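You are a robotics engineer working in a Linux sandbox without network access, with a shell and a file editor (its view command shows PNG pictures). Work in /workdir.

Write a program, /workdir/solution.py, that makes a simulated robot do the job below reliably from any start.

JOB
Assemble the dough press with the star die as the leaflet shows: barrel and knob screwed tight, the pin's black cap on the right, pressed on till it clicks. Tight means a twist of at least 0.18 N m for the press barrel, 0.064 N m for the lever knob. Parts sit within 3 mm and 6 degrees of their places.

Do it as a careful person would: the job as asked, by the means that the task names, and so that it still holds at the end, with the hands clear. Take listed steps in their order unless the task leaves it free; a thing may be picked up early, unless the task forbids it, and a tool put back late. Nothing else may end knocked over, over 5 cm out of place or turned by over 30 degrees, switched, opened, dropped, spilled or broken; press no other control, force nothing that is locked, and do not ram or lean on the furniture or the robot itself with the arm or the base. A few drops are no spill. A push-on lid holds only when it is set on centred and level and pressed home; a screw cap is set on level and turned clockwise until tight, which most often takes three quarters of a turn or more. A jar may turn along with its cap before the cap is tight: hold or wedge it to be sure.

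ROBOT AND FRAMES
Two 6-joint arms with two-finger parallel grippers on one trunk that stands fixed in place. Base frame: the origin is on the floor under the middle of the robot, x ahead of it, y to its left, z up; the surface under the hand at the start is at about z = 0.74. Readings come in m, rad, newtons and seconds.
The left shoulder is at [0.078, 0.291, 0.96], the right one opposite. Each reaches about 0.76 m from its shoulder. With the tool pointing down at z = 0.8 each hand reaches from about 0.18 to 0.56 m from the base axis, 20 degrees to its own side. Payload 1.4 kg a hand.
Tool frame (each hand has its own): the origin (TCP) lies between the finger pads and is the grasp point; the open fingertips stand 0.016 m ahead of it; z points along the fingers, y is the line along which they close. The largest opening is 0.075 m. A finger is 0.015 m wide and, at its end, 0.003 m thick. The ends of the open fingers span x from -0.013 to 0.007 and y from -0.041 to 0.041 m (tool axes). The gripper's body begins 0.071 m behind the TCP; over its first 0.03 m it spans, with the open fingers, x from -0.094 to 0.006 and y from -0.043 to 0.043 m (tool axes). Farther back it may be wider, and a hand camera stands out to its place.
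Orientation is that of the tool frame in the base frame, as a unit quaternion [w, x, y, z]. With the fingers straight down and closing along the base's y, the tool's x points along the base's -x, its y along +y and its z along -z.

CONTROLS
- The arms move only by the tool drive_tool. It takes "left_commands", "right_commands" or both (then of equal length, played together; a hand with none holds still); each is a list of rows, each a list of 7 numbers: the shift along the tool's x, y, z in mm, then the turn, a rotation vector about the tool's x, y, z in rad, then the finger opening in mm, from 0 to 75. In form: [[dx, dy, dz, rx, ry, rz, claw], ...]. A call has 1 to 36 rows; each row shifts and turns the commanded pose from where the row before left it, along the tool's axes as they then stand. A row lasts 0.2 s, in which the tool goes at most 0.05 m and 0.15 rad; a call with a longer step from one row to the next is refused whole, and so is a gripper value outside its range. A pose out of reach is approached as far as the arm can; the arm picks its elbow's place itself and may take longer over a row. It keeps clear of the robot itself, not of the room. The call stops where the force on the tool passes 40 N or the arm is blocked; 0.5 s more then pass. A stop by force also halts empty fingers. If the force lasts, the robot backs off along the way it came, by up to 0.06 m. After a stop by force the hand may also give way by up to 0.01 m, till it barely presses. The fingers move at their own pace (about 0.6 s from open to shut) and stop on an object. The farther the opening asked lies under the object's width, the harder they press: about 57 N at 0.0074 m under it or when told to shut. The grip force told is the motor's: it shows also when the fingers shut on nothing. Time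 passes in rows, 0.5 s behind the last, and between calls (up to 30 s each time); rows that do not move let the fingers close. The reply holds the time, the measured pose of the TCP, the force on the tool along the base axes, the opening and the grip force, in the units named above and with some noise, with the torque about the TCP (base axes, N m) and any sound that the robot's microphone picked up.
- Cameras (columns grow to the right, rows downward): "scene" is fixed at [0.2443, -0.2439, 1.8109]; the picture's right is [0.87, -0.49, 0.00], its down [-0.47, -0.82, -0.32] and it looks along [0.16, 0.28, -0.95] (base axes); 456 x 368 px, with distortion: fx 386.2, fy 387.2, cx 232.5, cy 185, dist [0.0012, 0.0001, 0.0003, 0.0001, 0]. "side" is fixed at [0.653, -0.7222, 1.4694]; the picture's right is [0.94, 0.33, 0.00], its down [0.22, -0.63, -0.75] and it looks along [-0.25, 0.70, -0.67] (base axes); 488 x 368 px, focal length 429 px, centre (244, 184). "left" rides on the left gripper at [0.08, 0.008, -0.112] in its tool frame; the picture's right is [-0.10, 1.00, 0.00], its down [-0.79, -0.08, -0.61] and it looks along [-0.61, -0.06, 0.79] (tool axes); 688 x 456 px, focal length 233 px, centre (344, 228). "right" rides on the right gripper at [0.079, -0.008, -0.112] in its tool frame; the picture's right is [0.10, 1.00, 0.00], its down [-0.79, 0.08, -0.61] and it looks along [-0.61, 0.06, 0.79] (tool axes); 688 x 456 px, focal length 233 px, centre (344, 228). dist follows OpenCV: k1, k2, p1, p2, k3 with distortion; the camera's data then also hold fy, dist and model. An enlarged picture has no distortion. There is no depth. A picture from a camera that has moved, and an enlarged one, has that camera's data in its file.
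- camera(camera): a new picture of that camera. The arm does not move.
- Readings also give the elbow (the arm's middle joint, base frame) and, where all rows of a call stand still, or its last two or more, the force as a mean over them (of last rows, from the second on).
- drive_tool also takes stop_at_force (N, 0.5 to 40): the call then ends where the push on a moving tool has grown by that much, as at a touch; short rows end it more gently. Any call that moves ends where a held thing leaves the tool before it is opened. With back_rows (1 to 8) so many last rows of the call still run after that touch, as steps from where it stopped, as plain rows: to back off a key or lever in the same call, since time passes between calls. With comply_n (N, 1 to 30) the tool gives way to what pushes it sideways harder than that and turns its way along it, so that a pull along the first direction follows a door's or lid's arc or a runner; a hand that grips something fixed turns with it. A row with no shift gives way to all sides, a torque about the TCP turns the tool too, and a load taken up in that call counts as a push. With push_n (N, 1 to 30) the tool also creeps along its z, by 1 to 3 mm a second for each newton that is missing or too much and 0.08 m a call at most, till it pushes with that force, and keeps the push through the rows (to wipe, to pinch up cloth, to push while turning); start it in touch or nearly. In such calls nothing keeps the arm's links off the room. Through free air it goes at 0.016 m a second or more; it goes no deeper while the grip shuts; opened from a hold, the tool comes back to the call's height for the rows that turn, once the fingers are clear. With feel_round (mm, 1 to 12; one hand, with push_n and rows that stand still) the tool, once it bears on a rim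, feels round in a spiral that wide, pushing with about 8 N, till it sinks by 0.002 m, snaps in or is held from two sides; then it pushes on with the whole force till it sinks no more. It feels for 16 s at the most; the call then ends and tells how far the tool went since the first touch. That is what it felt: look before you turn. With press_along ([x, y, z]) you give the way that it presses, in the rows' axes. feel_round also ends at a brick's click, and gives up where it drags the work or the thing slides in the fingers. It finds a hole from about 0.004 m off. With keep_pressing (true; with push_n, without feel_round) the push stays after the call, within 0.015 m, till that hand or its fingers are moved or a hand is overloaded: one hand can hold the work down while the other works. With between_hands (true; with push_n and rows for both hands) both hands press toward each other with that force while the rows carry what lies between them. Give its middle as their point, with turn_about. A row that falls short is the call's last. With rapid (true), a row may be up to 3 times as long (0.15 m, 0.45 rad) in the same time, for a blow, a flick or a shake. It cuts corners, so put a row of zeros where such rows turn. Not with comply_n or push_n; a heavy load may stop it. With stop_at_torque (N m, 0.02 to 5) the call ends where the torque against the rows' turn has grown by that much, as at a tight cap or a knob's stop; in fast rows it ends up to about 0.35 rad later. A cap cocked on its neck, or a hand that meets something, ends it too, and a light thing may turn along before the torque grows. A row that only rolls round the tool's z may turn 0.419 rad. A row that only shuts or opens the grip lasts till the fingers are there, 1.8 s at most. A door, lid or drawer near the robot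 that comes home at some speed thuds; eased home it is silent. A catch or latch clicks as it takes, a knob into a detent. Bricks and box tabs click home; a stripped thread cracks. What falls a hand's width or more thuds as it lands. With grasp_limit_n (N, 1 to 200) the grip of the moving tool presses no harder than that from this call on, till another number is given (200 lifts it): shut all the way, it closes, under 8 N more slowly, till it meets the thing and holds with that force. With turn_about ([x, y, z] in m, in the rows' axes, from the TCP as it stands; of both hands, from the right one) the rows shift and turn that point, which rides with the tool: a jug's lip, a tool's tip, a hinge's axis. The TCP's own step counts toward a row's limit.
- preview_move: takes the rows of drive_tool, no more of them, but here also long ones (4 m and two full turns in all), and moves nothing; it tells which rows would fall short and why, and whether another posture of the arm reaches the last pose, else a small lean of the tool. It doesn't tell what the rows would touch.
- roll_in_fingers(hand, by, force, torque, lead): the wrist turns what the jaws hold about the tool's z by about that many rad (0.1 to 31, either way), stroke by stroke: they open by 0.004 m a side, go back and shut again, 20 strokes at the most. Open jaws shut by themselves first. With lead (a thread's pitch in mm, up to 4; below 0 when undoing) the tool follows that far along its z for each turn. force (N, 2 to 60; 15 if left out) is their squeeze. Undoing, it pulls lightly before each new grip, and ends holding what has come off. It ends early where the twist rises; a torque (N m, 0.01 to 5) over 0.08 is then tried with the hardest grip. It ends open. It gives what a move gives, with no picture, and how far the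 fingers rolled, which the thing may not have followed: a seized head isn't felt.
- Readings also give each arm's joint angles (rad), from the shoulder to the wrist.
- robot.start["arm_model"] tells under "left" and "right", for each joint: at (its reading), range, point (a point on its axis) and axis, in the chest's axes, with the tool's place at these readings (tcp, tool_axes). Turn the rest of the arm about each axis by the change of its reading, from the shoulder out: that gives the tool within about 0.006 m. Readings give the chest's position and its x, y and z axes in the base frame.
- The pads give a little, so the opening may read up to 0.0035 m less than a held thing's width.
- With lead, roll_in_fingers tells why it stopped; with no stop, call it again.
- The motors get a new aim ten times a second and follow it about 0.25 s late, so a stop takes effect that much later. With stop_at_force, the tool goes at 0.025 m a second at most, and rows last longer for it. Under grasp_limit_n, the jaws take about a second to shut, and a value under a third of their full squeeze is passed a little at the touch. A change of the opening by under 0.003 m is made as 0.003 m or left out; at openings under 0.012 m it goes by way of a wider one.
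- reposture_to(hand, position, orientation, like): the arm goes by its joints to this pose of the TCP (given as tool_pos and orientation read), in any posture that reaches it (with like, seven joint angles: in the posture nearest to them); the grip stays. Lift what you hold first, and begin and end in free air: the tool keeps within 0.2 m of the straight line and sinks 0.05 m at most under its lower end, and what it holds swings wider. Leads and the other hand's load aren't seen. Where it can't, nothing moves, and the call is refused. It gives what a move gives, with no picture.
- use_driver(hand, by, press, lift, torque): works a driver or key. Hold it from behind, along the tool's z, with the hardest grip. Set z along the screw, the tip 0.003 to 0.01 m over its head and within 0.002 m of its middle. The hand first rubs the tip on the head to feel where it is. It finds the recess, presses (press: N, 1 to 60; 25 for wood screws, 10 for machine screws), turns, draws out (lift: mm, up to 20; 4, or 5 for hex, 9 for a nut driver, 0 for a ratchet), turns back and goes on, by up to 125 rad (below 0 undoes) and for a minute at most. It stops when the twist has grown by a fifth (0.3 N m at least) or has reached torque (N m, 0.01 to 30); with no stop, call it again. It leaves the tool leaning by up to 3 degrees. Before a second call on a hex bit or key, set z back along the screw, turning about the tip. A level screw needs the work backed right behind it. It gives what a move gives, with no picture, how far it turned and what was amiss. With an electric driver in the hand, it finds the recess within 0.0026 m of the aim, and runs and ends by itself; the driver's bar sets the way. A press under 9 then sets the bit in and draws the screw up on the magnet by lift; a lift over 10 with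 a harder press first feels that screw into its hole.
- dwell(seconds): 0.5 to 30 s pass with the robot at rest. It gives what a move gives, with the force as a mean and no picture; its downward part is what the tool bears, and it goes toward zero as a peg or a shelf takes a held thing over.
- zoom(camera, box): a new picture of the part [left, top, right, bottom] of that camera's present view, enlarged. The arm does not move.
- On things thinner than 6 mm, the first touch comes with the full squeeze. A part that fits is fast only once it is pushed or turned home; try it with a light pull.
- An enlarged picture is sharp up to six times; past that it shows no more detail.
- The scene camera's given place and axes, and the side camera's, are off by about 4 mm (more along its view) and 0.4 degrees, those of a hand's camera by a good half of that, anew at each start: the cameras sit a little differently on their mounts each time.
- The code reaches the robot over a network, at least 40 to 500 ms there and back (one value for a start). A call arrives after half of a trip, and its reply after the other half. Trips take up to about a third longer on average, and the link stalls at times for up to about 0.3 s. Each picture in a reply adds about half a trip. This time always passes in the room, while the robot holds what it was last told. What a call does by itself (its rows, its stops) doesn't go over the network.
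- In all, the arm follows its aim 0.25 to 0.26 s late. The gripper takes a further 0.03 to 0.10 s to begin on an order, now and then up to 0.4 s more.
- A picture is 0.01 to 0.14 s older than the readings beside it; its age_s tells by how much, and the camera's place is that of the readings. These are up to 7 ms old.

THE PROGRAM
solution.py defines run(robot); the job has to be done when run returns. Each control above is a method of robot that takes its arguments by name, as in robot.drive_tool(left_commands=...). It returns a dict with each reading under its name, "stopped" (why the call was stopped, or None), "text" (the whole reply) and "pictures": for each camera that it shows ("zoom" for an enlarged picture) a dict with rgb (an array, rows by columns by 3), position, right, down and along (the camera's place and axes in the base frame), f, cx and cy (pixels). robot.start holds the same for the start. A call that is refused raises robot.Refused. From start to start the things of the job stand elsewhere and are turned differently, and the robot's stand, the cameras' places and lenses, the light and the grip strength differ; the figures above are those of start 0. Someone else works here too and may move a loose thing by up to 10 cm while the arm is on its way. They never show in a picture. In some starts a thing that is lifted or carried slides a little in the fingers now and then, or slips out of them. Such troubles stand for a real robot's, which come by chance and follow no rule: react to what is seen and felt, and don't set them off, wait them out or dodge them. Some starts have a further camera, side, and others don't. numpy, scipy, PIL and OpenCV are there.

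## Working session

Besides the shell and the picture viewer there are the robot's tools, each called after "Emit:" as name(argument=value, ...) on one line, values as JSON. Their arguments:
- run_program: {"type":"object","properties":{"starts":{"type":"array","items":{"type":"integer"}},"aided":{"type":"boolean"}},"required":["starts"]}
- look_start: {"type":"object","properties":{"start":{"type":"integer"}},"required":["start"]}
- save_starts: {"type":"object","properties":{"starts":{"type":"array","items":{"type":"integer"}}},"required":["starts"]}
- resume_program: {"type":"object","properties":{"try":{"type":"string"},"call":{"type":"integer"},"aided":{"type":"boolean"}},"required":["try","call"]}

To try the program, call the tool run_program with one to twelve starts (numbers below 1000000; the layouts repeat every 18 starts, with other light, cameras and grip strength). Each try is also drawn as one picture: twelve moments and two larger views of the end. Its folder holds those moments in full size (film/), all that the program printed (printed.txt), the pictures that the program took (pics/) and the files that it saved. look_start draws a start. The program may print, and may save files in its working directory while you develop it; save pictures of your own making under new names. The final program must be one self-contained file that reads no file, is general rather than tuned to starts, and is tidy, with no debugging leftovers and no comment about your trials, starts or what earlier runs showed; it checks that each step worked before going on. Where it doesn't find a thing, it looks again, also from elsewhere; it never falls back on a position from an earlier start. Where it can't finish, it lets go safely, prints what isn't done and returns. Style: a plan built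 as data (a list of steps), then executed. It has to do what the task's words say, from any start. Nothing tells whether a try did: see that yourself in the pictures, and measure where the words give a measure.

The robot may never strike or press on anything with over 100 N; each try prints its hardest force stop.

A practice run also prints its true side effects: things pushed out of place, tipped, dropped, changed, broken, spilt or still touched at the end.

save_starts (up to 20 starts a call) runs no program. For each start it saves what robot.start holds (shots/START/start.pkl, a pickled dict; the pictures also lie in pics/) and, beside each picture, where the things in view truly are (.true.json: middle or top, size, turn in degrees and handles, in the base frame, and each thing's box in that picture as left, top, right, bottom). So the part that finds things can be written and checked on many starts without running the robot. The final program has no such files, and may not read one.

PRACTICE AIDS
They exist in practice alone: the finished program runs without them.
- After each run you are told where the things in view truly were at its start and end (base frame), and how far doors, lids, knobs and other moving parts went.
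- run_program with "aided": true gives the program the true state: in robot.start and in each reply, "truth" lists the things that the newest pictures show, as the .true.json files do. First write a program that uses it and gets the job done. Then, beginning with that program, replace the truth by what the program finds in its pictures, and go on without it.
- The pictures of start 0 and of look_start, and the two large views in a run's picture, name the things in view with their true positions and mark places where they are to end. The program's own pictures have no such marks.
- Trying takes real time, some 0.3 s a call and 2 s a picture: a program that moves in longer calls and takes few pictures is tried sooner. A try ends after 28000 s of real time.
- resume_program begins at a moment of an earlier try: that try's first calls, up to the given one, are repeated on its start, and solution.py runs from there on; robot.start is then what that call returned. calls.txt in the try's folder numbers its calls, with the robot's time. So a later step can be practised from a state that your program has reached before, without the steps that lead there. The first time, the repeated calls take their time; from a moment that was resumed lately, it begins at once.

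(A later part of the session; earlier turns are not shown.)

Emit:
resume_program(try="020_start7", call=257, aided=true)

```text
start 7: the program ran to its end; ended at 483 s after 68 calls; force stops 0; side effects: press pin is still touched; picture: runs/021_start7/film.png
truly, at the start (base frame, m): press stand middle [0.496, 0.088, 0.837], turned -88.0 degrees; catch dish middle [0.326, 0.316, 0.751], turned -92.0 degrees; star die middle [0.31, -0.022, 0.747], turned 122.0 degrees; press piston middle [0.44, -0.127, 0.777], turned 175.0 degrees; press lever middle [0.445, 0.376, 0.756], turned 55.0 degrees; pivot pin middle [0.544, 0.265, 0.78], turned 51.0 degrees; press barrel middle [0.528, -0.046, 0.775], turned 87.0 degrees; pin cap middle [0.443, -0.027, 0.749], turned -164.0 degrees; lever knob middle [0.382, -0.013, 0.757], turned 116.0 degrees; salt dough tub middle [0.358, -0.33, 0.771], turned -78.0 degrees; brown carton left bottom flap middle [0.323, -0.515, 0.748], turned to 0.0 degrees (shut 90.0, open 0.0); brown carton front bottom flap middle [0.319, -0.545, 0.742], turned to 0.0 degrees (shut 90.0, open 0.0); brown carton left wall middle [0.403, -0.515, 0.748], turned to 2.0 degrees (shut 90.0, open 0.0); play colour box middle [0.483, -0.325, 0.765], turned -97.0 degrees; brown carton left top flap middle [0.483, -0.515, 0.748], turned to 0.0 degrees (shut 90.0, open 0.0); pin block middle [0.544, 0.265, 0.762], turned -129.0 degrees
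truly, at the end (base frame, m): press stand middle [0.495, 0.085, 0.837], turned -87.0 degrees; catch dish middle [0.488, 0.085, 0.771], turned -113.0 degrees; press piston middle [0.489, 0.084, 0.87], turned -163.0 degrees; press lever middle [0.501, 0.087, 0.924], turned -89.0 degrees; pivot pin middle [0.573, 0.093, 0.919], turned -177.0 degrees; press barrel middle [0.488, 0.084, 0.85], turned 104.0 degrees; pin cap middle [0.443, -0.027, 0.749], turned -164.0 degrees; lever knob middle [0.382, -0.013, 0.757], turned 116.0 degrees; dough press leaflet middle [0.759, 0.044, 0.873], turned -83.0 degrees; pin block middle [0.544, 0.265, 0.762], turned -129.0 degrees; noodle die middle [0.328, -0.1, 0.747], turned 90.0 degrees; play colour box middle [0.483, -0.325, 0.765], turned -97.0 degrees
truly, parts that move: brown carton left bottom flap turns from 90 (shut) to 0 (open) degrees: 0 at the start, 0 to 0 on the way, 0 at the end; brown carton front bottom flap turns from 90 (shut) to 0 (open) degrees: 0 at the start, 0 to 0 on the way, 0 at the end; brown carton left wall turns from 90 (shut) to 0 (open) degrees: 2 at the start, 2 to 2 on the way, 2 at the end; brown carton left top flap turns from 90 (shut) to 0 (open) degrees: 0 at the start, 0 to 0 on the way, 0 at the end
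```

```bash
cd /workdir; cat runs/021_start*/log.txt | cut -c1-170
```

```text
[257 414s] tilt 30.217421364771756 [ 0.14  0.97 -0.46  0.92 -1.09 -1.44]
[257 414s] post 0.45073390882978603 [[0.   0.   0.   0.   0.   0.   0.   0.   0.   0.   0.   0.   0.   0.   0.   0.   0.   0.   0.   0.   0.   0.   0.   0.   0.   0.   0.
 [0.   0.   0.   0.   0.   0.   0.   0.   0.   0.   0.   0.   0.   0.45 0.   0.43 0.   0.   0.   0.   0.   0.   0.   0.   0.   0.   0.   0.   0.   0.   0.   0.4 ]]
[259 419s]    fit 001_stand sup 0.88 cov 0.92 n 546 f 352 moved [ 0.1 -0.9 -2.4  0.1  0.1 -0.2] sd [0.2 0.1 0.1 0.  0.1 0.1]
[264 427s]   settle 1.4 calls 5
[265 429s] post gap 35.9 [-1.8 -1.3  0.5] [ 0.46  1.19 -0.72  0.2   1.06 -0.7 ]
[266 430s] leaning [6.1 2.1 7.6] [573.91  86.43 839.93]
[266 430s] CHECKPOINT held call 266
[267 430s]    fit 002_stand sup 0.93 cov 0.95 n 661 f 508 moved [ 1.3 -0.9  1.7  0.1 -0.1 -0.1] sd [0.1 0.1 0.2 0.1 0.1 0.1]
[268 430s]    fit 003_pin sup 0.89 cov 0.72 n 305 f 850 moved [ 0.2  0.   1.  -0.  -0.3  0. ] sd [0.2 0.1 0.2 0.1 0.2 0.7]
[272 437s]   settle 2.5 calls 4
[273 437s]    fit 004_stand sup 0.93 cov 0.96 n 644 f 520 moved [ 2.  -1.2  0.1  0.1  0.1 -0.3] sd [0.1 0.1 0.2 0.1 0.1 0.1]
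[274 437s]    fit 005_pin sup 0.89 cov 0.72 n 306 f 850 moved [-0.  -0.   0.2  0.   0.  -0. ] sd [0.2 0.1 0.2 0.1 0.2 0.7]
[275 439s]   settle 1.6 calls 1
[276 439s]    fit 006_stand sup 0.94 cov 0.96 n 649 f 526 moved [ 1.  -0.5  0.3  0.1  0.1 -0.2] sd [0.1 0.1 0.2 0.1 0.1 0.1]
[277 439s]    fit 007_pin sup 0.90 cov 0.72 n 307 f 850 moved [-0.  -0.   0.2  0.   0.  -0. ] sd [0.2 0.1 0.2 0.1 0.2 0.7]
[278 442s]   slide-target [-2.39 -0.23  3.64] axis [ 0.22 -0.4 ] yaw 164.0 F [-1.1  0.3 -1. ] T [0.03 0.01 0.03] gap 20.7
[279 442s]    fit 008_stand sup 0.92 cov 0.95 n 648 f 529 moved [ 1.2 -0.7  0.3  0.   0.1 -0.2] sd [0.1 0.1 0.2 0.1 0.1 0.1]
[280 442s]    fit 009_pin sup 0.84 cov 0.70 n 305 f 850 moved [-0.1  0.   0.1  0.1  0.1 -0. ] sd [0.3 0.1 0.2 0.1 0.2 0.7]
[280 442s] seen [-2.32 -0.22 54.38] axis [ 0.15 -0.4 ] yaw 163.9 F [-1.1  0.3 -1. ] T [0.03 0.01 0.03] gap 20.7
[280 442s]    stand [493.28  84.88] -87.50870782770482 tilt [-0.03 -0.07] other F [3.9 1.9 6.5]
[281 445s]   slide-target [0.09 1.68 8.94] axis [ 0.14 -0.62] yaw 163.2 F [-1.4  3.9 -0.7] T [ 0.01  0.03 -0.13] gap 20.7
[282 445s]    fit 010_stand sup 0.93 cov 0.95 n 652 f 534 moved [ 0.9  0.1  0.3  0.1  0.1 -0.1] sd [0.1 0.1 0.2 0.1 0.1 0.1]
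[283 445s]    fit 011_pin sup 0.81 cov 0.70 n 303 f 850 moved [-0.1  0.   0.2  0.  -0.  -0. ] sd [0.3 0.1 0.2 0.1 0.2 0.7]
[283 445s] seen [-0.02  1.41 53.86] axis [ 0.15 -0.6 ] yaw 163.3 F [-1.4  3.9 -0.7] T [ 0.01  0.03 -0.13] gap 20.7
[283 445s]    stand [493.66  84.54] -87.51860509935341 tilt [-0.07 -0.09] other F [3.4 2.2 6.6]
[284 448s]   slide-target [-1.67  0.67  9.47] axis [-0.38 -0.92] yaw 163.5 F [-0.2  4.7  0.7] T [-0.06 -0.01 -0.1 ] gap 20.7
[285 448s]    fit 012_stand sup 0.93 cov 0.95 n 647 f 529 moved [ 0.6 -0.4  0.1  0.   0.1 -0.1] sd [0.1 0.1 0.2 0.1 0.1 0.1]
[286 448s]    fit 013_pin sup 0.83 cov 0.71 n 305 f 850 moved [-0.6  0.1  0.1  0.   0.5  0. ] sd [0.4 0.1 0.2 0.1 0.2 0.7]
[286 448s] seen [-0.91  0.66 53.55] axis [-0.77 -0.79] yaw 163.4 F [-0.2  4.7  0.7] T [-0.06 -0.01 -0.1 ] gap 20.7
[286 448s]    stand [493.26  84.31] -87.56847121265623 tilt [-0.02 -0.05] other F [1.6 2.1 5.9]
[287 450s]   slide-target [-0.78  0.45  9.8 ] axis [ 0.11 -0.84] yaw 164.2 F [-3.1  3.2 -0.2] T [-0.06  0.01 -0.15] gap 20.7
[288 450s]    fit 014_stand sup 0.92 cov 0.96 n 644 f 533 moved [ 0.  -0.2 -0.1  0.1  0.1 -0. ] sd [0.1 0.1 0.2 0.1 0.1 0.1]
[289 450s]    fit 015_pin sup 0.83 cov 0.70 n 302 f 843 moved [-0. -0.  0. -0.  0.  0.] sd [0.4 0.1 0.2 0.1 0.2 0.7]
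[289 450s] seen [-0.64  0.55 53.23] axis [ 0.03 -0.88] yaw 164.2 F [-3.1  3.2 -0.2] T [-0.06  0.01 -0.15] gap 20.7
[289 450s]    stand [493.23  84.53] -87.588170206722 tilt [-0.04 -0.07] other F [2.7 0.9 8.2]
[290 453s]   slide-target [-0.49  0.6   9.75] axis [-0.06 -0.78] yaw 164.8 F [-4.5  1.8 -0.1] T [ 0.01  0.   -0.15] gap 20.7
[291 453s]    fit 016_stand sup 0.92 cov 0.96 n 637 f 531 moved [ 0.2 -0.2 -0.1 -0.  -0.  -0. ] sd [0.1 0.1 0.2 0.1 0.1 0.1]
[292 453s]    fit 017_pin sup 0.83 cov 0.71 n 300 f 843 moved [ 0.1  0.  -0.1  0.   0.   0. ] sd [0.5 0.1 0.2 0.1 0.3 0.7]
[292 453s] seen [-0.38  0.51 52.88] axis [ 0.01 -0.78] yaw 164.7 F [-4.5  1.8 -0.1] T [ 0.01  0.   -0.15] gap 20.7
[292 453s]    stand [493.14  84.3 ] -87.58929194995979 tilt [0.02 0.03] other F [3.  1.7 7.4]
[293 456s]   slide-target [-0.72  0.8   9.86] axis [ 0.09 -0.48] yaw 164.9 F [-5.2  2.3 -0.5] T [-0.01  0.03 -0.16] gap 20.7
[294 456s]    fit 018_stand sup 0.92 cov 0.96 n 631 f 529 moved [-0.   0.2 -0.6 -0.   0.1  0. ] sd [0.1 0.1 0.2 0.1 0.1 0.1]
[295 456s]    fit 019_pin sup 0.87 cov 0.70 n 288 f 843 moved [-0.   0.  -0.1  0.   0.1 -0. ] sd [0.6 0.1 0.2 0.1 0.3 0.7]
[295 456s] seen [-0.26  0.5  52.81] axis [-0.03 -0.42] yaw 164.8 F [-5.2  2.3 -0.5] T [-0.01  0.03 -0.16] gap 20.7
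[295 456s]    stand [493.41  84.38] -87.56815346444088 tilt [ 0.03 -0.05] other F [1.7 1.4 6.2]
[296 458s]   slide-target [ 0.12 -0.2   0.42] axis [-0.13 -0.21] yaw 164.3 F [ 0.3  0.1 -0.4] T [-0.06  0.01 -0.05] gap 20.7
[297 458s]    fit 020_stand sup 0.92 cov 0.96 n 642 f 539 moved [-0.6  0.6  0.1  0.1  0.   0. ] sd [0.1 0.1 0.2 0.1 0.1 0.1]
[298 458s]    fit 021_pin sup 0.88 cov 0.70 n 257 f 843 moved [ 0.  0.  0. -0.  0.  0.] sd [0.7 0.1 0.2 0.1 0.4 0.7]
[298 458s] seen [-0.58 -0.44 42.54] axis [-0.12 -0.19] yaw 164.3 F [ 0.3  0.1 -0.4] T [-0.06  0.01 -0.05] gap 20.7
[298 458s]    stand [493.86  84.95] -87.53110932827981 tilt [-0.04 -0.02] other F [2.6 0.1 7.6]
[299 461s]   slide-target [-0.77 -0.34  1.4 ] axis [ 0.28 -0.11] yaw 163.7 F [ 0.8  0.3 -1.7] T [-0.01  0.01 -0.01] gap 20.7
[300 461s]    fit 022_stand sup 0.92 cov 0.97 n 633 f 531 moved [-0.7  0.3 -0.   0.1  0.1 -0. ] sd [0.1 0.1 0.2 0.1 0.1 0.1]
[301 461s]    fit 023_pin sup 0.86 cov 0.69 n 233 f 843 moved [-0.5  0.   0.2  0.   0.1  0. ] sd [0.8 0.1 0.2 0.2 0.4 0.7]
[301 461s] seen [-0.32 -0.38 33.75] axis [ 0.15 -0.06] yaw 163.7 F [ 0.8  0.3 -1.7] T [-0.01  0.01 -0.01] gap 20.7
[301 461s]    stand [493.9   85.47] -87.55201504149139 tilt [-0.11 -0.06] other F [1.6 1.3 7.1]
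[302 464s]   slide-target [ 0.03 -0.28 -0.31] axis [0.1  0.12] yaw 163.1 F [-0.3  0.3 -0.2] T [-0.01 -0.01 -0.05] gap 20.7
[303 464s]    fit 024_stand sup 0.92 cov 0.96 n 594 f 518 moved [ 0.2 -0.1  0.3  0.1 -0.  -0. ] sd [0.1 0.1 0.2 0.1 0.1 0.1]
[304 464s]    fit 025_pin sup 0.83 cov 0.69 n 207 f 843 moved [-0.1  0.   0.  -0.   0.1  0. ] sd [0.8 0.2 0.2 0.2 0.4 0.7]
[304 464s] seen [-0.14 -0.17 23.78] axis [0.1  0.11] yaw 163.1 F [-0.3  0.3 -0.2] T [-0.01 -0.01 -0.05] gap 20.7
[304 464s]    stand [493.68  85.  ] -87.57688779508707 tilt [-0.08  0.  ] other F [2.8 2.  7.7]
[305 467s]   slide-target [-0.26 -0.31  8.97] axis [-0.06 -0.52] yaw 163.2 F [-1.2  3.8  0.3] T [-0.01  0.01 -0.09] gap 20.7
[306 467s]    fit 026_stand sup 0.93 cov 0.96 n 591 f 518 moved [ 0.8 -0.6  0.3 -0.   0.  -0. ] sd [0.1 0.1 0.2 0.1 0.1 0.1]
[307 467s]    fit 027_pin sup 0.83 cov 0.69 n 205 f 843 moved [-0.  0.  0. -0.  0.  0.] sd [0.8 0.2 0.2 0.2 0.4 0.7]
[307 467s] seen [-0.14 -0.08 23.61] axis [-0.12 -0.56] yaw 163.1 F [-1.2  3.8  0.3] T [-0.01  0.01 -0.09] gap 20.7
[307 467s]    stand [493.1  84.3] -87.61398795628672 tilt [ 0.04 -0.03] other F [2.4 1.7 6.9]
[308 470s]   slide-target [-0.33  0.48 -0.17] axis [-0.03  0.06] yaw 162.5 F [-0.8 -0.7  0.3] T [-0.02  0.01 -0.02] gap 20.7
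[309 470s]    fit 028_stand sup 0.94 cov 0.96 n 550 f 504 moved [-0.6  0.2 -0.1 -0.  -0.1  0.1] sd [0.1 0.1 0.2 0.1 0.1 0.1]
[310 470s]    fit 029_pin sup 0.70 cov 0.66 n 176 f 843 moved [ 0.1  0.  -0.   0.1  0.  -0. ] sd [0.8 0.4 0.2 0.3 0.4 0.7]
[310 470s] seen [-0.03 -0.03 12.03] axis [0.1  0.22] yaw 162.5 F [-0.8 -0.7  0.3] T [-0.02  0.01 -0.02] gap 20.7
[310 470s]    stand [493.53  85.21] -87.50580639410627 tilt [0.03 0.08] other F [2.7 0.9 6.8]
[311 472s]   slide-target [ 0.13 -0.37  1.49] axis [ 0.13 -0.03] yaw 162.1 F [1.  0.9 0. ] T [-0.05  0.02 -0.03] gap 20.7
[312 472s]    fit 030_stand sup 0.95 cov 0.96 n 496 f 492 moved [-0.1  0.1  0.2  0.   0.  -0.1] sd [0.1 0.1 0.2 0.1 0.1 0.1]
[313 472s]    fit 031_pin sup 0.69 cov 0.69 n 159 f 843 moved [ 0.4  0.  -0.1  0.   0.   0. ] sd [0.8 0.6 0.3 0.5 0.4 0.7]
[313 472s] seen [-0.61 -0.06  3.94] axis [ 0.05 -0.1 ] yaw 162.1 F [1.  0.9 0. ] T [-0.05  0.02 -0.03] gap 20.7
[313 472s]    stand [493.59  85.06] -87.59328245076215 tilt [-0.04 -0.01] other F [3.2 2.3 6.4]
[314 475s]   slide-target [-0.99  0.02  6.28] axis [-0.21 -0.08] yaw 162.0 F [-1.4  3.   1.5] T [-0.05 -0.01 -0.14] gap 20.7
[315 475s]    fit 032_stand sup 0.96 cov 0.96 n 493 f 487 moved [ 0.6 -0.  -0.1  0.  -0.  -0.1] sd [0.1 0.1 0.2 0.1 0.1 0.1]
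[316 475s]    fit 033_pin sup 0.70 cov 0.67 n 157 f 843 moved [-0.1 -0.1 -0.  -0.   0.  -0. ] sd [0.9 0.6 0.3 0.5 0.4 0.7]
[316 475s] seen [-0.57  0.04  3.88] axis [-0.23 -0.14] yaw 162.0 F [-1.4  3.   1.5] T [-0.05 -0.01 -0.14] gap 20.7
[316 475s]    stand [493.55  84.44] -87.63571838559689 tilt [-0.01  0.01] other F [3.5 0.7 6.2]
[317 477s]   slide-target [-0.1   0.11  6.78] axis [-0.2  -0.09] yaw 161.8 F [-1.3  3.3  0.3] T [-0.09  0.02 -0.14] gap 20.7
[318 477s]    fit 034_stand sup 0.95 cov 0.96 n 493 f 487 moved [ 0.4  0.3  0.2  0.1 -0.  -0. ] sd [0.1 0.1 0.2 0.1 0.1 0.1]
[319 477s]    fit 035_pin sup 0.69 cov 0.67 n 157 f 843 moved [ 0.1  0.  -0.   0.  -0.  -0. ] sd [0.8 0.6 0.3 0.5 0.4 0.7]
[319 477s] seen [-0.54  0.02  3.91] axis [-0.17 -0.11] yaw 161.8 F [-1.3  3.3  0.3] T [-0.09  0.02 -0.14] gap 20.7
[319 477s]    stand [493.86  84.33] -87.66559892080348 tilt [-0.07  0.02] other F [2.6 1.8 6.8]
[325 483s] CHECKPOINT pin call 325
[325 483s] real 415.6951735019684
```

```bash
cd /workdir; ls; ls src exp tools runs; wc -l src/* exp/*.py; cat tools/build.py
```

```text
exp
pics
runs
shots
solution.py
src
start0
tools
view
exp:
base.py
calib.py
dev.py
e1.py
e2.py
e3.py
e4.py
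e5.py
e6.py
e7.py
e8.py
steps.py

runs:
002_start0
003_start0
003_start1
003_start6
004_start0
005_start0
005_start11
005_start5
006_start13
006_start4
007_start0
008_start0
009_start0
010_start0
011_start0
011_start7
012_start0
013_start7
014_start7
015_start5
015_start7
016_start4
017_start13
017_start14
018_start5
018_start7
019_start7
020_start7
021_start7

src:
a_head.py
b_kin.py
c_shapes.py
d_parts.py
e_vision.py
f_arms.py
g_cell.py
h_grips.py
i_handle.py
j_steps.py

tools:
am.py
bp.py
build.py
dims.pkl
err.pkl
lay.py
lay2.py
lib.py
m1.py
m2.py
m3.py
m4.py
m5.py
m6.py
m7.py
mont.py
ortho.py
raw.py
refit.py
t1.py
t10.py
t11.py
t12.py
t2.py
t3.py
t4.py
t5.py
t6.py
t7.py
t8.py
t9.py
   99 src/a_head.py
   52 src/b_kin.py
  169 src/c_shapes.py
   98 src/d_parts.py
  237 src/e_vision.py
  196 src/f_arms.py
  215 src/g_cell.py
  135 src/h_grips.py
  101 src/i_handle.py
   84 src/j_steps.py
    5 exp/base.py
   37 exp/calib.py
   79 exp/dev.py
   50 exp/e1.py
   25 exp/e2.py
   45 exp/e3.py
   23 exp/e4.py
   30 exp/e5.py
    6 exp/e6.py
   28 exp/e7.py
   17 exp/e8.py
   61 exp/steps.py
 1792 total
import sys,glob
# build.py [extra files...]  -> solution.py ; "only=abc" limits the parts
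only=[a[5:] for a in sys.argv[1:] if a.startswith('only=')]
out=[a[4:] for a in sys.argv[1:] if a.startswith('out=')]
parts=sorted(glob.glob('/workdir/src/?_*.py'))
if only: parts=[p for p in parts if p.split('/')[-1][0] in only[0]]
txt=''.join(open(p).read() for p in parts)
for f in sys.argv[1:]:
    if '=' not in f: txt+='\n\n'+open(f).read()
open(out[0] if out else '/workdir/solution.py','w').write(txt)
```

```bash
cd /workdir; cat src/a_head.py src/b_kin.py src/c_shapes.py src/d_parts.py
```

```text
"""Assembles the dough press. Lengths are in millimetres, angles in radians, poses are 4x4 matrices."""
import itertools

import cv2
import numpy as np
from scipy.spatial import ConvexHull
from scipy.spatial.distance import cdist
from scipy.spatial.transform import Rotation

TABLE_Z = 740.0
EX, EY, EZ = np.eye(3)
DEG = np.pi / 180


class Trouble(Exception):
    """A step did not work."""


# ---------------------------------------------------------------- poses

def unit(v):
    v = np.asarray(v, float)
    return v / np.maximum(np.linalg.norm(v, axis=-1, keepdims=True), 1e-12)


def pose(rotation=None, place=(0, 0, 0)):
    out = np.eye(4)
    if rotation is not None:
        out[:3, :3] = rotation
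    out[:3, 3] = place
    return out


def shift(x=0.0, y=0.0, z=0.0):
    return pose(None, (x, y, z))


def turn(axis, angle=1.0):
    return pose(cv2.Rodrigues(np.asarray(axis, float) * angle)[0])


def turns(axis, angles):
    """A stack of turns about one unit axis."""
    angles, cross = np.asarray(angles, float)[..., None, None], np.zeros((4, 4))
    cross[:3, :3] = np.cross(np.eye(3), axis)
    return np.eye(4) + np.sin(angles) * cross + (1 - np.cos(angles)) * cross @ cross


def invert(a):
    return pose(a[:3, :3].T, -a[:3, :3].T @ a[:3, 3])


def carry(a, points):
    points = np.asarray(points, float)
    return points @ np.swapaxes(a[..., :3, :3], -1, -2) + (a[:, None, :3, 3] if a.ndim > 2 else a[:3, 3])


def rotvec(a):
    return Rotation.from_matrix(a[:3, :3]).as_rotvec()


def step_pose(v):
    """Pose of a shift v[:3] and a rotation vector v[3:]."""
    return pose(turn(v[3:6])[:3, :3], v[:3])


def step_between(a, b):
    d = invert(a) @ b
    return np.r_[d[:3, 3], rotvec(d)]


def blend(a, b, share):
    return a @ step_pose(step_between(a, b) * share)


def yaw_of(a):
    return np.arctan2(a[1, 0], a[0, 0])


def wrap(angle):
    return (angle + np.pi) % (2 * np.pi) - np.pi


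def angle_between(u, v):
    return np.arccos(np.clip(unit(u) @ unit(v), -1, 1))


def swing(u, v):
    """The least rotation that takes direction u to direction v."""
    return turn(unit(np.cross(u, v)), angle_between(u, v))


def on_table(x, y, yaw=0.0):
    return shift(x, y, TABLE_Z) @ turn(EZ, yaw)


def down(yaw=0.0, pitch=0.0, lean=0.0):
    """Tool pointing down with its body toward yaw; pitch swings the fingers that way, lean to the left of it."""
    return turn(EZ, yaw) @ turn(EX, lean) @ turn(EY, np.pi - pitch)


# ---------------------------------------------------------------- arm kinematics

SIDES = {"left": 1, "right": -1}
JOINT_LOW = np.array([-2.55, -1.536, -1.536, -1.536, -1.536, -2.059])
JOINT_HIGH = np.array([2.55, 2.059, 1.483, 1.536, 1.536, 2.059])
JOINT_AXES = np.array([EZ, EY, EY, EY, EZ, EX])
LINKS = np.array([[60, 0, 960], [20, 0, 0], [0, 0, 264], [245, 0, 60], [74, 0, 0], [0, 0, 0]], float)
WRIST_TO_TOOL = pose([[0, 0, 1], [0, 1, 0], [-1, 0, 0]], (166.3, 0, -44.0))


def joint_frames(hand, joints):
    """The frames behind each of the six joints, then the tool; joints may be a stack."""
    frames, frame = [], shift(y=300 * SIDES[hand])
    for link, axis, angle in zip(LINKS, JOINT_AXES, np.transpose(joints)):
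        frame = frame @ shift(*link) @ turns(axis, angle)
        frames.append(frame)
    return frames + [frame @ WRIST_TO_TOOL]


def tool_at(hand, joints):
    return joint_frames(hand, joints)[-1]


def joints_for(hand, tool):
    """Joint angles of the elbow-up posture for a tool pose or a stack of them; nan beyond the arm's length."""
    wrist = tool @ invert(WRIST_TO_TOOL)
    x, y, z = (wrist[..., :3, 3] - [60, 300 * SIDES[hand], 960]).T
    base = np.arctan2(y, x)
    r = turns(EZ, -base) @ wrist
    pitch, roll = np.arctan2(-r[..., 2, 0], r[..., 0, 0]), np.arctan2(-r[..., 1, 2], r[..., 1, 1])
    yaw = np.arcsin(np.clip(r[..., 1, 0], -1, 1))
    out, up = np.hypot(x, y) - 20 - 74 * np.cos(pitch), z + 74 * np.sin(pitch)
    upper, fore, span = 264.0, np.hypot(245, 60), np.hypot(out, up)
    with np.errstate(invalid="ignore"):
        shoulder = np.arctan2(out, up) - np.arccos((upper ** 2 + span ** 2 - fore ** 2) / (2 * upper * span))
        elbow = np.arccos((span ** 2 - upper ** 2 - fore ** 2) / (2 * upper * fore)) - np.arctan2(245, 60)
    return np.stack([base, shoulder, elbow, wrap(pitch - shoulder - elbow), yaw, roll], -1)


def joint_room(joints):
    """How far the nearest joint is from its end; a nearly straight elbow or folded wrist counts as near its end."""
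    rooms = np.minimum(joints - JOINT_LOW, JOINT_HIGH - joints).min(-1)
    rooms = np.minimum(rooms, np.minimum(0.5 * (joints[..., 2] + 1.1), 1.35 - np.abs(joints[..., 4])))
    return np.nan_to_num(rooms, nan=-1.0)


def jacobian(hand, joints, point):
    """Speed of a point that rides with the tool (m) and the tool's turning, for each joint's speed."""
    axes = [(frame[:3, :3] @ axis, frame[:3, 3]) for frame, axis in zip(joint_frames(hand, joints), JOINT_AXES)]
    return np.array([np.r_[np.cross(axis, point - origin) / 1000, axis] for axis, origin in axes]).T


# ---------------------------------------------------------------- shapes

ROOMY = 25.0


def along_line(a, b, step):
    n = max(int(np.linalg.norm(b - a) / step), 1)
    return a + ((np.arange(n) + 0.5) / n)[:, None] * (b - a), np.tile(unit(b - a), (n, 1))


def along_circle(radius, step):
    n = max(int(2 * np.pi * radius / step), 12)
    a = (np.arange(n) + 0.5) * 2 * np.pi / n
    return radius * np.c_[np.cos(a), np.sin(a), 0 * a], np.c_[-np.sin(a), np.cos(a), 0 * a]


def points_as_balls(points, radius=0.0):
    return np.c_[points, np.full(len(points), radius)]


class Convex:
    """The hull of some corners; it hides and blocks things but has no edges to look for."""
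    smooth = False

    def __init__(self, paint, corners):
        self.paint, self.corners = paint, np.array(corners, float)
        planes = ConvexHull(self.corners).equations
        self.planes = planes[np.unique(planes.round(4) + 0.0, axis=0, return_index=True)[1]]

    def hit(self, eye, rays):
        rate, height = rays @ self.planes[:, :3].T, self.planes[:, :3] @ eye + self.planes[:, 3]
        t = -height / np.where(np.abs(rate) < 1e-9, 1e-9, rate)
        enter, leave = np.where(rate < -1e-9, t, 0).max(1), np.where(rate < -1e-9, np.inf, t).min(1)
        return np.where(enter < leave, enter, np.inf)

    def distance(self, points):
        return (points @ self.planes[:, :3].T + self.planes[:, 3]).max(1)

    def edges(self, eye, step):
        return []


class Block(Convex):
    """A box with slightly rounded edges."""

    def __init__(self, paint, x, y, z, rounding=0.5, plain=False):
        self.paint, self.rounding, self.plain = paint, rounding, plain
        self.low, self.high = np.array([x, y, z], float).T
        self.corners = np.array(list(itertools.product(x, y, z)), float)
        self.planes = np.r_[np.c_[np.eye(3), -self.high], np.c_[-np.eye(3), self.low]]

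    def distance(self, points):
        d = np.maximum(self.low - points, points - self.high)
        return np.linalg.norm(np.maximum(d, 0), axis=1) + np.minimum(d.max(1), 0)

    def balls(self):
        sides = [(a, b) for a, b in itertools.combinations(self.corners, 2) if (a != b).sum() == 1]
        return points_as_balls(np.concatenate([self.corners] + [along_line(a, b, 14)[0] for a, b in sides]))

    def edges(self, eye, step):
        out, core = [], (self.low + self.rounding, self.high - self.rounding)
        for k, i, j in itertools.product(range(3), (0, 1), (0, 1)) if not self.plain else ():
            u, v = (k + 1) % 3, (k + 2) % 3
            a, outward = core[0].copy(), np.zeros(3)
            a[u], a[v], outward[u], outward[v] = core[i][u], core[j][v], 2 * i - 1, 2 * j - 1
            b = a.copy()
            b[k] = core[1][k]
            facing = (eye - a)[[u, v]] * outward[[u, v]] > 0
            if not facing.any():
                continue
            if not facing.all():
                across = np.cross(np.eye(3)[k], eye - a)
                outward = across * np.sign(across @ outward)
            points, tangents = along_line(a, b, step)
            out.append((points + self.rounding * unit(outward), tangents))
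        return out


class Turned:
    """A body of revolution about its frame's z. The profile lists (radius, z); rims names those that show.

    A smooth one shows its rims only against the background.
    """

    def __init__(self, paint, profile, frame=None, rims=None, smooth=False):
        self.paint, self.profile, self.smooth = paint, np.array(profile, float), smooth
        self.frame = np.eye(4) if frame is None else frame
        self.back = invert(self.frame)
        self.rims = self.profile if rims is None else self.profile[list(rims)]
        self.spans = list(zip(self.profile, np.roll(self.profile, -1, 0)))
        self.radius, self.z = self.profile[:, 0].max(), (self.profile[:, 1].min(), self.profile[:, 1].max())
        r = self.radius
        self.corners = carry(self.frame, list(itertools.product((-r, r), (-r, r), self.z)))

    def hit(self, eye, rays):
        o, d = carry(self.back, eye), rays @ self.back[:3, :3].T
        dd, od, oo = (d[:, :2] ** 2).sum(1), d[:, :2] @ o[:2], o[:2] @ o[:2]
        nearest = np.full(len(d), np.inf)
        with np.errstate(all="ignore"):
            for (r0, z0), (r1, z1) in self.spans:
                if z0 == z1:
                    t = (z0 - o[2]) / d[:, 2]
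                    square = oo + 2 * od * t + dd * t * t
                    found = [(t, (square - r0 * r0) * (square - r1 * r1) <= 0)]
                else:
                    slope = (r1 - r0) / (z1 - z0)
                    r, dr = r0 + slope * (o[2] - z0), slope * d[:, 2]
                    a, b, c = dd - dr * dr, od - r * dr, oo - r * r
                    root = np.sqrt(b * b - a * c)
                    found = [(t, (o[2] + t * d[:, 2] - z0) * (o[2] + t * d[:, 2] - z1) <= 0)
                             for t in ((-b - root) / a, (-b + root) / a)]
                for t, within in found:
                    nearest = np.where(within & (t > 0) & (t < nearest), t, nearest)
        return nearest

    def distance(self, points):
        p = carry(self.back, points)
        d = np.c_[np.hypot(p[:, 0], p[:, 1]) - self.radius, np.maximum(self.z[0] - p[:, 2], p[:, 2] - self.z[1])]
        return np.linalg.norm(np.maximum(d, 0), axis=1) + np.minimum(d.max(1), 0)

    def balls(self):
        heights = np.linspace(*self.z, 2 + int((self.z[1] - self.z[0]) / 20))
        return points_as_balls(carry(self.frame, np.concatenate([along_circle(self.radius, 12)[0] + z * EZ for z in heights])))

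    def edges(self, eye, step):
        o, out = carry(self.back, eye), []
        for r, z in self.rims:
            if r > 0:
                points, tangents = along_circle(r, step)
                out.append((points + z * EZ, tangents))
        for (r0, z0), (r1, z1) in self.spans:
            if z1 - z0 < 2 or r0 == 0:
                continue
            cos = (r0 + (r1 - r0) / (z1 - z0) * (o[2] - z0)) / max(np.hypot(o[0], o[1]), 1e-6)
            for sign in (-1, 1) if abs(cos) < 1 else ():
                a = np.arctan2(o[1], o[0]) + sign * np.arccos(cos)
                radial = np.array([np.cos(a), np.sin(a), 0])
                out.append(along_line(r0 * radial + z0 * EZ, r1 * radial + z1 * EZ, step))
        return [(carry(self.frame, p), t @ self.frame[:3, :3].T) for p, t in out]


class Body:
    """Shapes at a pose."""

    def __init__(self, shapes, at):
        self.shapes, self.at = shapes, at

    def corners(self):
        return carry(self.at, np.concatenate([shape.corners for shape in self.shapes]))

    def balls(self):
        return carry_balls(self.at, np.concatenate([shape.balls() for shape in self.shapes]))

    def gaps(self, balls):
        """The free space between each ball and the body, as far as it is small."""
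        points, out = carry(invert(self.at), balls[:, :3]), np.full(len(balls), ROOMY)
        for shape in self.shapes:
            reach = balls[:, 3:] + ROOMY
            near = np.flatnonzero(((points > shape.corners.min(0) - reach) & (points < shape.corners.max(0) + reach)).all(1))
            if len(near):
                out[near] = np.minimum(out[near], shape.distance(points[near]) - balls[near, 3])
        return out


def carry_balls(at, balls):
    centres = carry(at, balls[:, :3])
    return np.concatenate([centres, np.broadcast_to(balls[:, 3:], centres.shape[:-1] + (1,))], -1)


# ---------------------------------------------------------------- the parts and the hand

# The stand's frame lies under the middle of its base, with y toward the post and x to the leaflet's right.
BASE_TOP, NECK_TOP, SLOT_FLOOR, POST_TOP = 19.6, 83.9, 168.9, 194.0
NECK_Y, POST_Y, POST_HALF, SLOT_HALF, SLOT_END = -7.8, (61.6, 97.2), 20.3, 8.45, 88.7
PIVOT = np.array([0, 77.7, 179.8])
STUD = np.array([0, -70.7, 22.0])

# Each loose part has its frame under the middle of its foot, with z along its axis.
SHAPES = {
    "stand": [Block("wood", (-55, 55), (-107.5, 107.5), (2.7, BASE_TOP), 2.0),
              Block("wood", (-20.1, 20.1), POST_Y, (BASE_TOP, SLOT_FLOOR), 1.2),
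              Block("wood", (-POST_HALF, -SLOT_HALF), POST_Y, (SLOT_FLOOR, POST_TOP), 0.8),
              Block("wood", (SLOT_HALF, POST_HALF), POST_Y, (SLOT_FLOOR, POST_TOP), 0.8),
              Block("wood", (-SLOT_HALF, SLOT_HALF), (SLOT_END, POST_Y[1]), (SLOT_FLOOR, POST_TOP)),
              Block("white", (-30.9, 30.9), (-38.6, POST_Y[0]), (60, 71.9)),
              Turned("white", [(14.8, 71.9), (21.9, 71.9), (21.9, 83), (16.5, NECK_TOP), (14.8, 82.4)], shift(y=NECK_Y), (2, 4)),
              Block("white", (28.5, 35.5), (-39.5, 26.5), (BASE_TOP, 25.6), plain=True),
              Block("white", (-35.5, -28.5), (-39.5, 26.5), (BASE_TOP, 25.6), plain=True),
              Block("white", (-28.5, 28.5), (20.3, 26.5), (BASE_TOP, 25.6), plain=True)],
    "dish": [Turned("rust", [(0, 0), (26.8, 0), (27, 21.4), (24.9, 21.4), (24.9, 2.5), (0, 2.5)], rims=(1, 2, 3))],
    "die": [Turned("yellow", [(0, 0), (14.4, 0), (14.4, 6), (21.5, 6), (21.5, 14), (20.5, 15), (0, 15)], rims=(3, 4, 5))],
    "barrel": [Turned("blue", [(22.8, 0), (27, 0), (27, 22), (24.6, 25), (24.6, 69.7), (18, 69.7), (18, 20), (22.8, 20)],
                      rims=(0, 1, 4, 5))],
    "piston": [Turned("white", [(0, 0), (16, 0), (17.4, 1.5), (17.4, 42), (12.1, 42), (12.1, 72), (9, 75), (0, 75)],
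                      rims=(1, 2, 3, 5, 6))],
    "lever": [Block("green", (-7.95, 7.95), (-84, 84), (0, STUD[2]), 0.9),
              Turned("steel", [(0, 0), (3.9, 0), (3.9, 10.7), (0, 10.7)], shift(*STUD), (2,))],
    "pin": [Turned("steel", [(0, 0), (2.5, 0), (4, 1.5), (4, 54.8), (0, 54.8)], rims=(1, 2)),
            Turned("orange", [(0, 54.8), (10.9, 54.8), (10.9, 68), (9.1, 70), (0, 70)])],
    "cap": [Turned("black", [(0, 0), (9.8, 0), (10.8, 1), (10.8, 16.1), (9, 18.1), (0, 18.1)], rims=(1, 2, 3, 4))],
    "knob": [Turned("red", [(0, 0), (8.8, 0), (14.7, 5.4), (17.1, 12.3), (17.1, 21.3), (14.9, 28.2), (9.2, 33.3), (0, 33.3)],
                    smooth=True)],
    "block": [Block("wood", (-22, 22), (-22, 22), (0, 44.7), 1.0)],
}

# Where each part ends, in the stand's frame.
SEATS = {
    "dish": shift(0, -7, BASE_TOP),
    "die": shift(0, NECK_Y, NECK_TOP - 6),
    "barrel": shift(0, NECK_Y, 74.2),
    "piston": shift(0, NECK_Y, NECK_TOP + 9),
    "lever": shift(0, SLOT_END - 84, SLOT_FLOOR),
    "pin": shift(*PIVOT) @ turn(EY, -90 * DEG) @ shift(z=POST_HALF - 54.8),
    "cap": shift(*PIVOT) @ turn(EY, 90 * DEG) @ shift(z=POST_HALF),
    "knob": shift(0, SLOT_END - 84, SLOT_FLOOR) @ shift(*STUD),
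}

# Sections of a finger: z, its x from and to, and its thickness at these two edges.
FINGER = np.array([(16, -6.5, 5.5, 3, 3), (-19, -40, 6, 6, 14), (-43, -86, 6, 10, 26), (-66, -92, 6, 14, 33)], float)
HAND_BALLS = np.array([(x, y, -80, 18) for x in (-82, -57, -32, -7) for y in (-34, -11, 11, 34)]
                      + [(-75, y, -95, 22) for y in (-14, 14)] + [(-44, 0, z, 38) for z in (-110, -140, -170)]
                      + [(x, 0, -122, 14) for x in (5, 25, 45, 65)] + [(88, 0, -123, 27)], float)


def finger_section(z):
    low, high, thin, thick = [np.interp(-z, -FINGER[:, 0], column) for column in FINGER[:, 1:].T]
    return np.array([(low, 0, z), (high, 0, z), (high, thick, z), (low, thin, z)])


def finger_skin():
    points = []
    for z in (16, 10, 4, -3, -11, -21, -33, -45, -56, -66):
        corners = finger_section(z)
        for a, b in zip(corners, np.roll(corners, -1, 0)):
            points += list(np.linspace(a, b, 1 + int(np.linalg.norm(b - a) / (11 - z / 8)), endpoint=False))
    return np.array(points)


FINGER_SKIN = finger_skin()


def hand_balls(gap):
    """Balls that cover the hand, in the tool frame, with its fingers this far apart."""
    skin = np.c_[FINGER_SKIN + [0, gap / 2, 0], np.clip(-FINGER_SKIN[:, 2] / 20, 0, 3)]
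    return np.r_[skin, skin * [1, -1, 1, 1], HAND_BALLS]


def hand_shapes(gap):
    """The hand as far as it hides things from its own camera."""
    pieces = [np.r_[finger_section(a), finger_section(b)] + [0, gap / 2, 0] for a, b in zip(FINGER[:, 0], FINGER[1:, 0])]
    return ([Convex("hand", piece * [1, sign, 1]) for sign in (-1, 1) for piece in pieces]
            + [Block("hand", (-96, 8), (-48, 48), (-101, -64), plain=True)])


def link_balls(frames):
    """Balls that cover the links, for a stack of joint frames."""
    local = [(1, [(0, 0, z, 48) for z in (130, 200, 264)]), (2, [(x, 0, 55, 50) for x in (50, 115, 180, 245)]),
             (3, [(40, 0, 40, 48), (74, 0, 65, 48), (74, 0, 0, 45)])]
    return np.concatenate([carry_balls(frames[i], np.array(balls, float)) for i, balls in local], -2)


# The robot's own plate and pole, and the wall with its door on the left.
ROOM = Body([Block("hand", (-60, 145), (-410, 410), (840, 897)), Block("hand", (-35, 35), (-35, 35), (897, 1500)),
             Block("white", (-400, 1000), (480, 600), (0, 1800)), Block("white", (-400, 220), (435, 600), (980, 1060))],
            np.eye(4))
```

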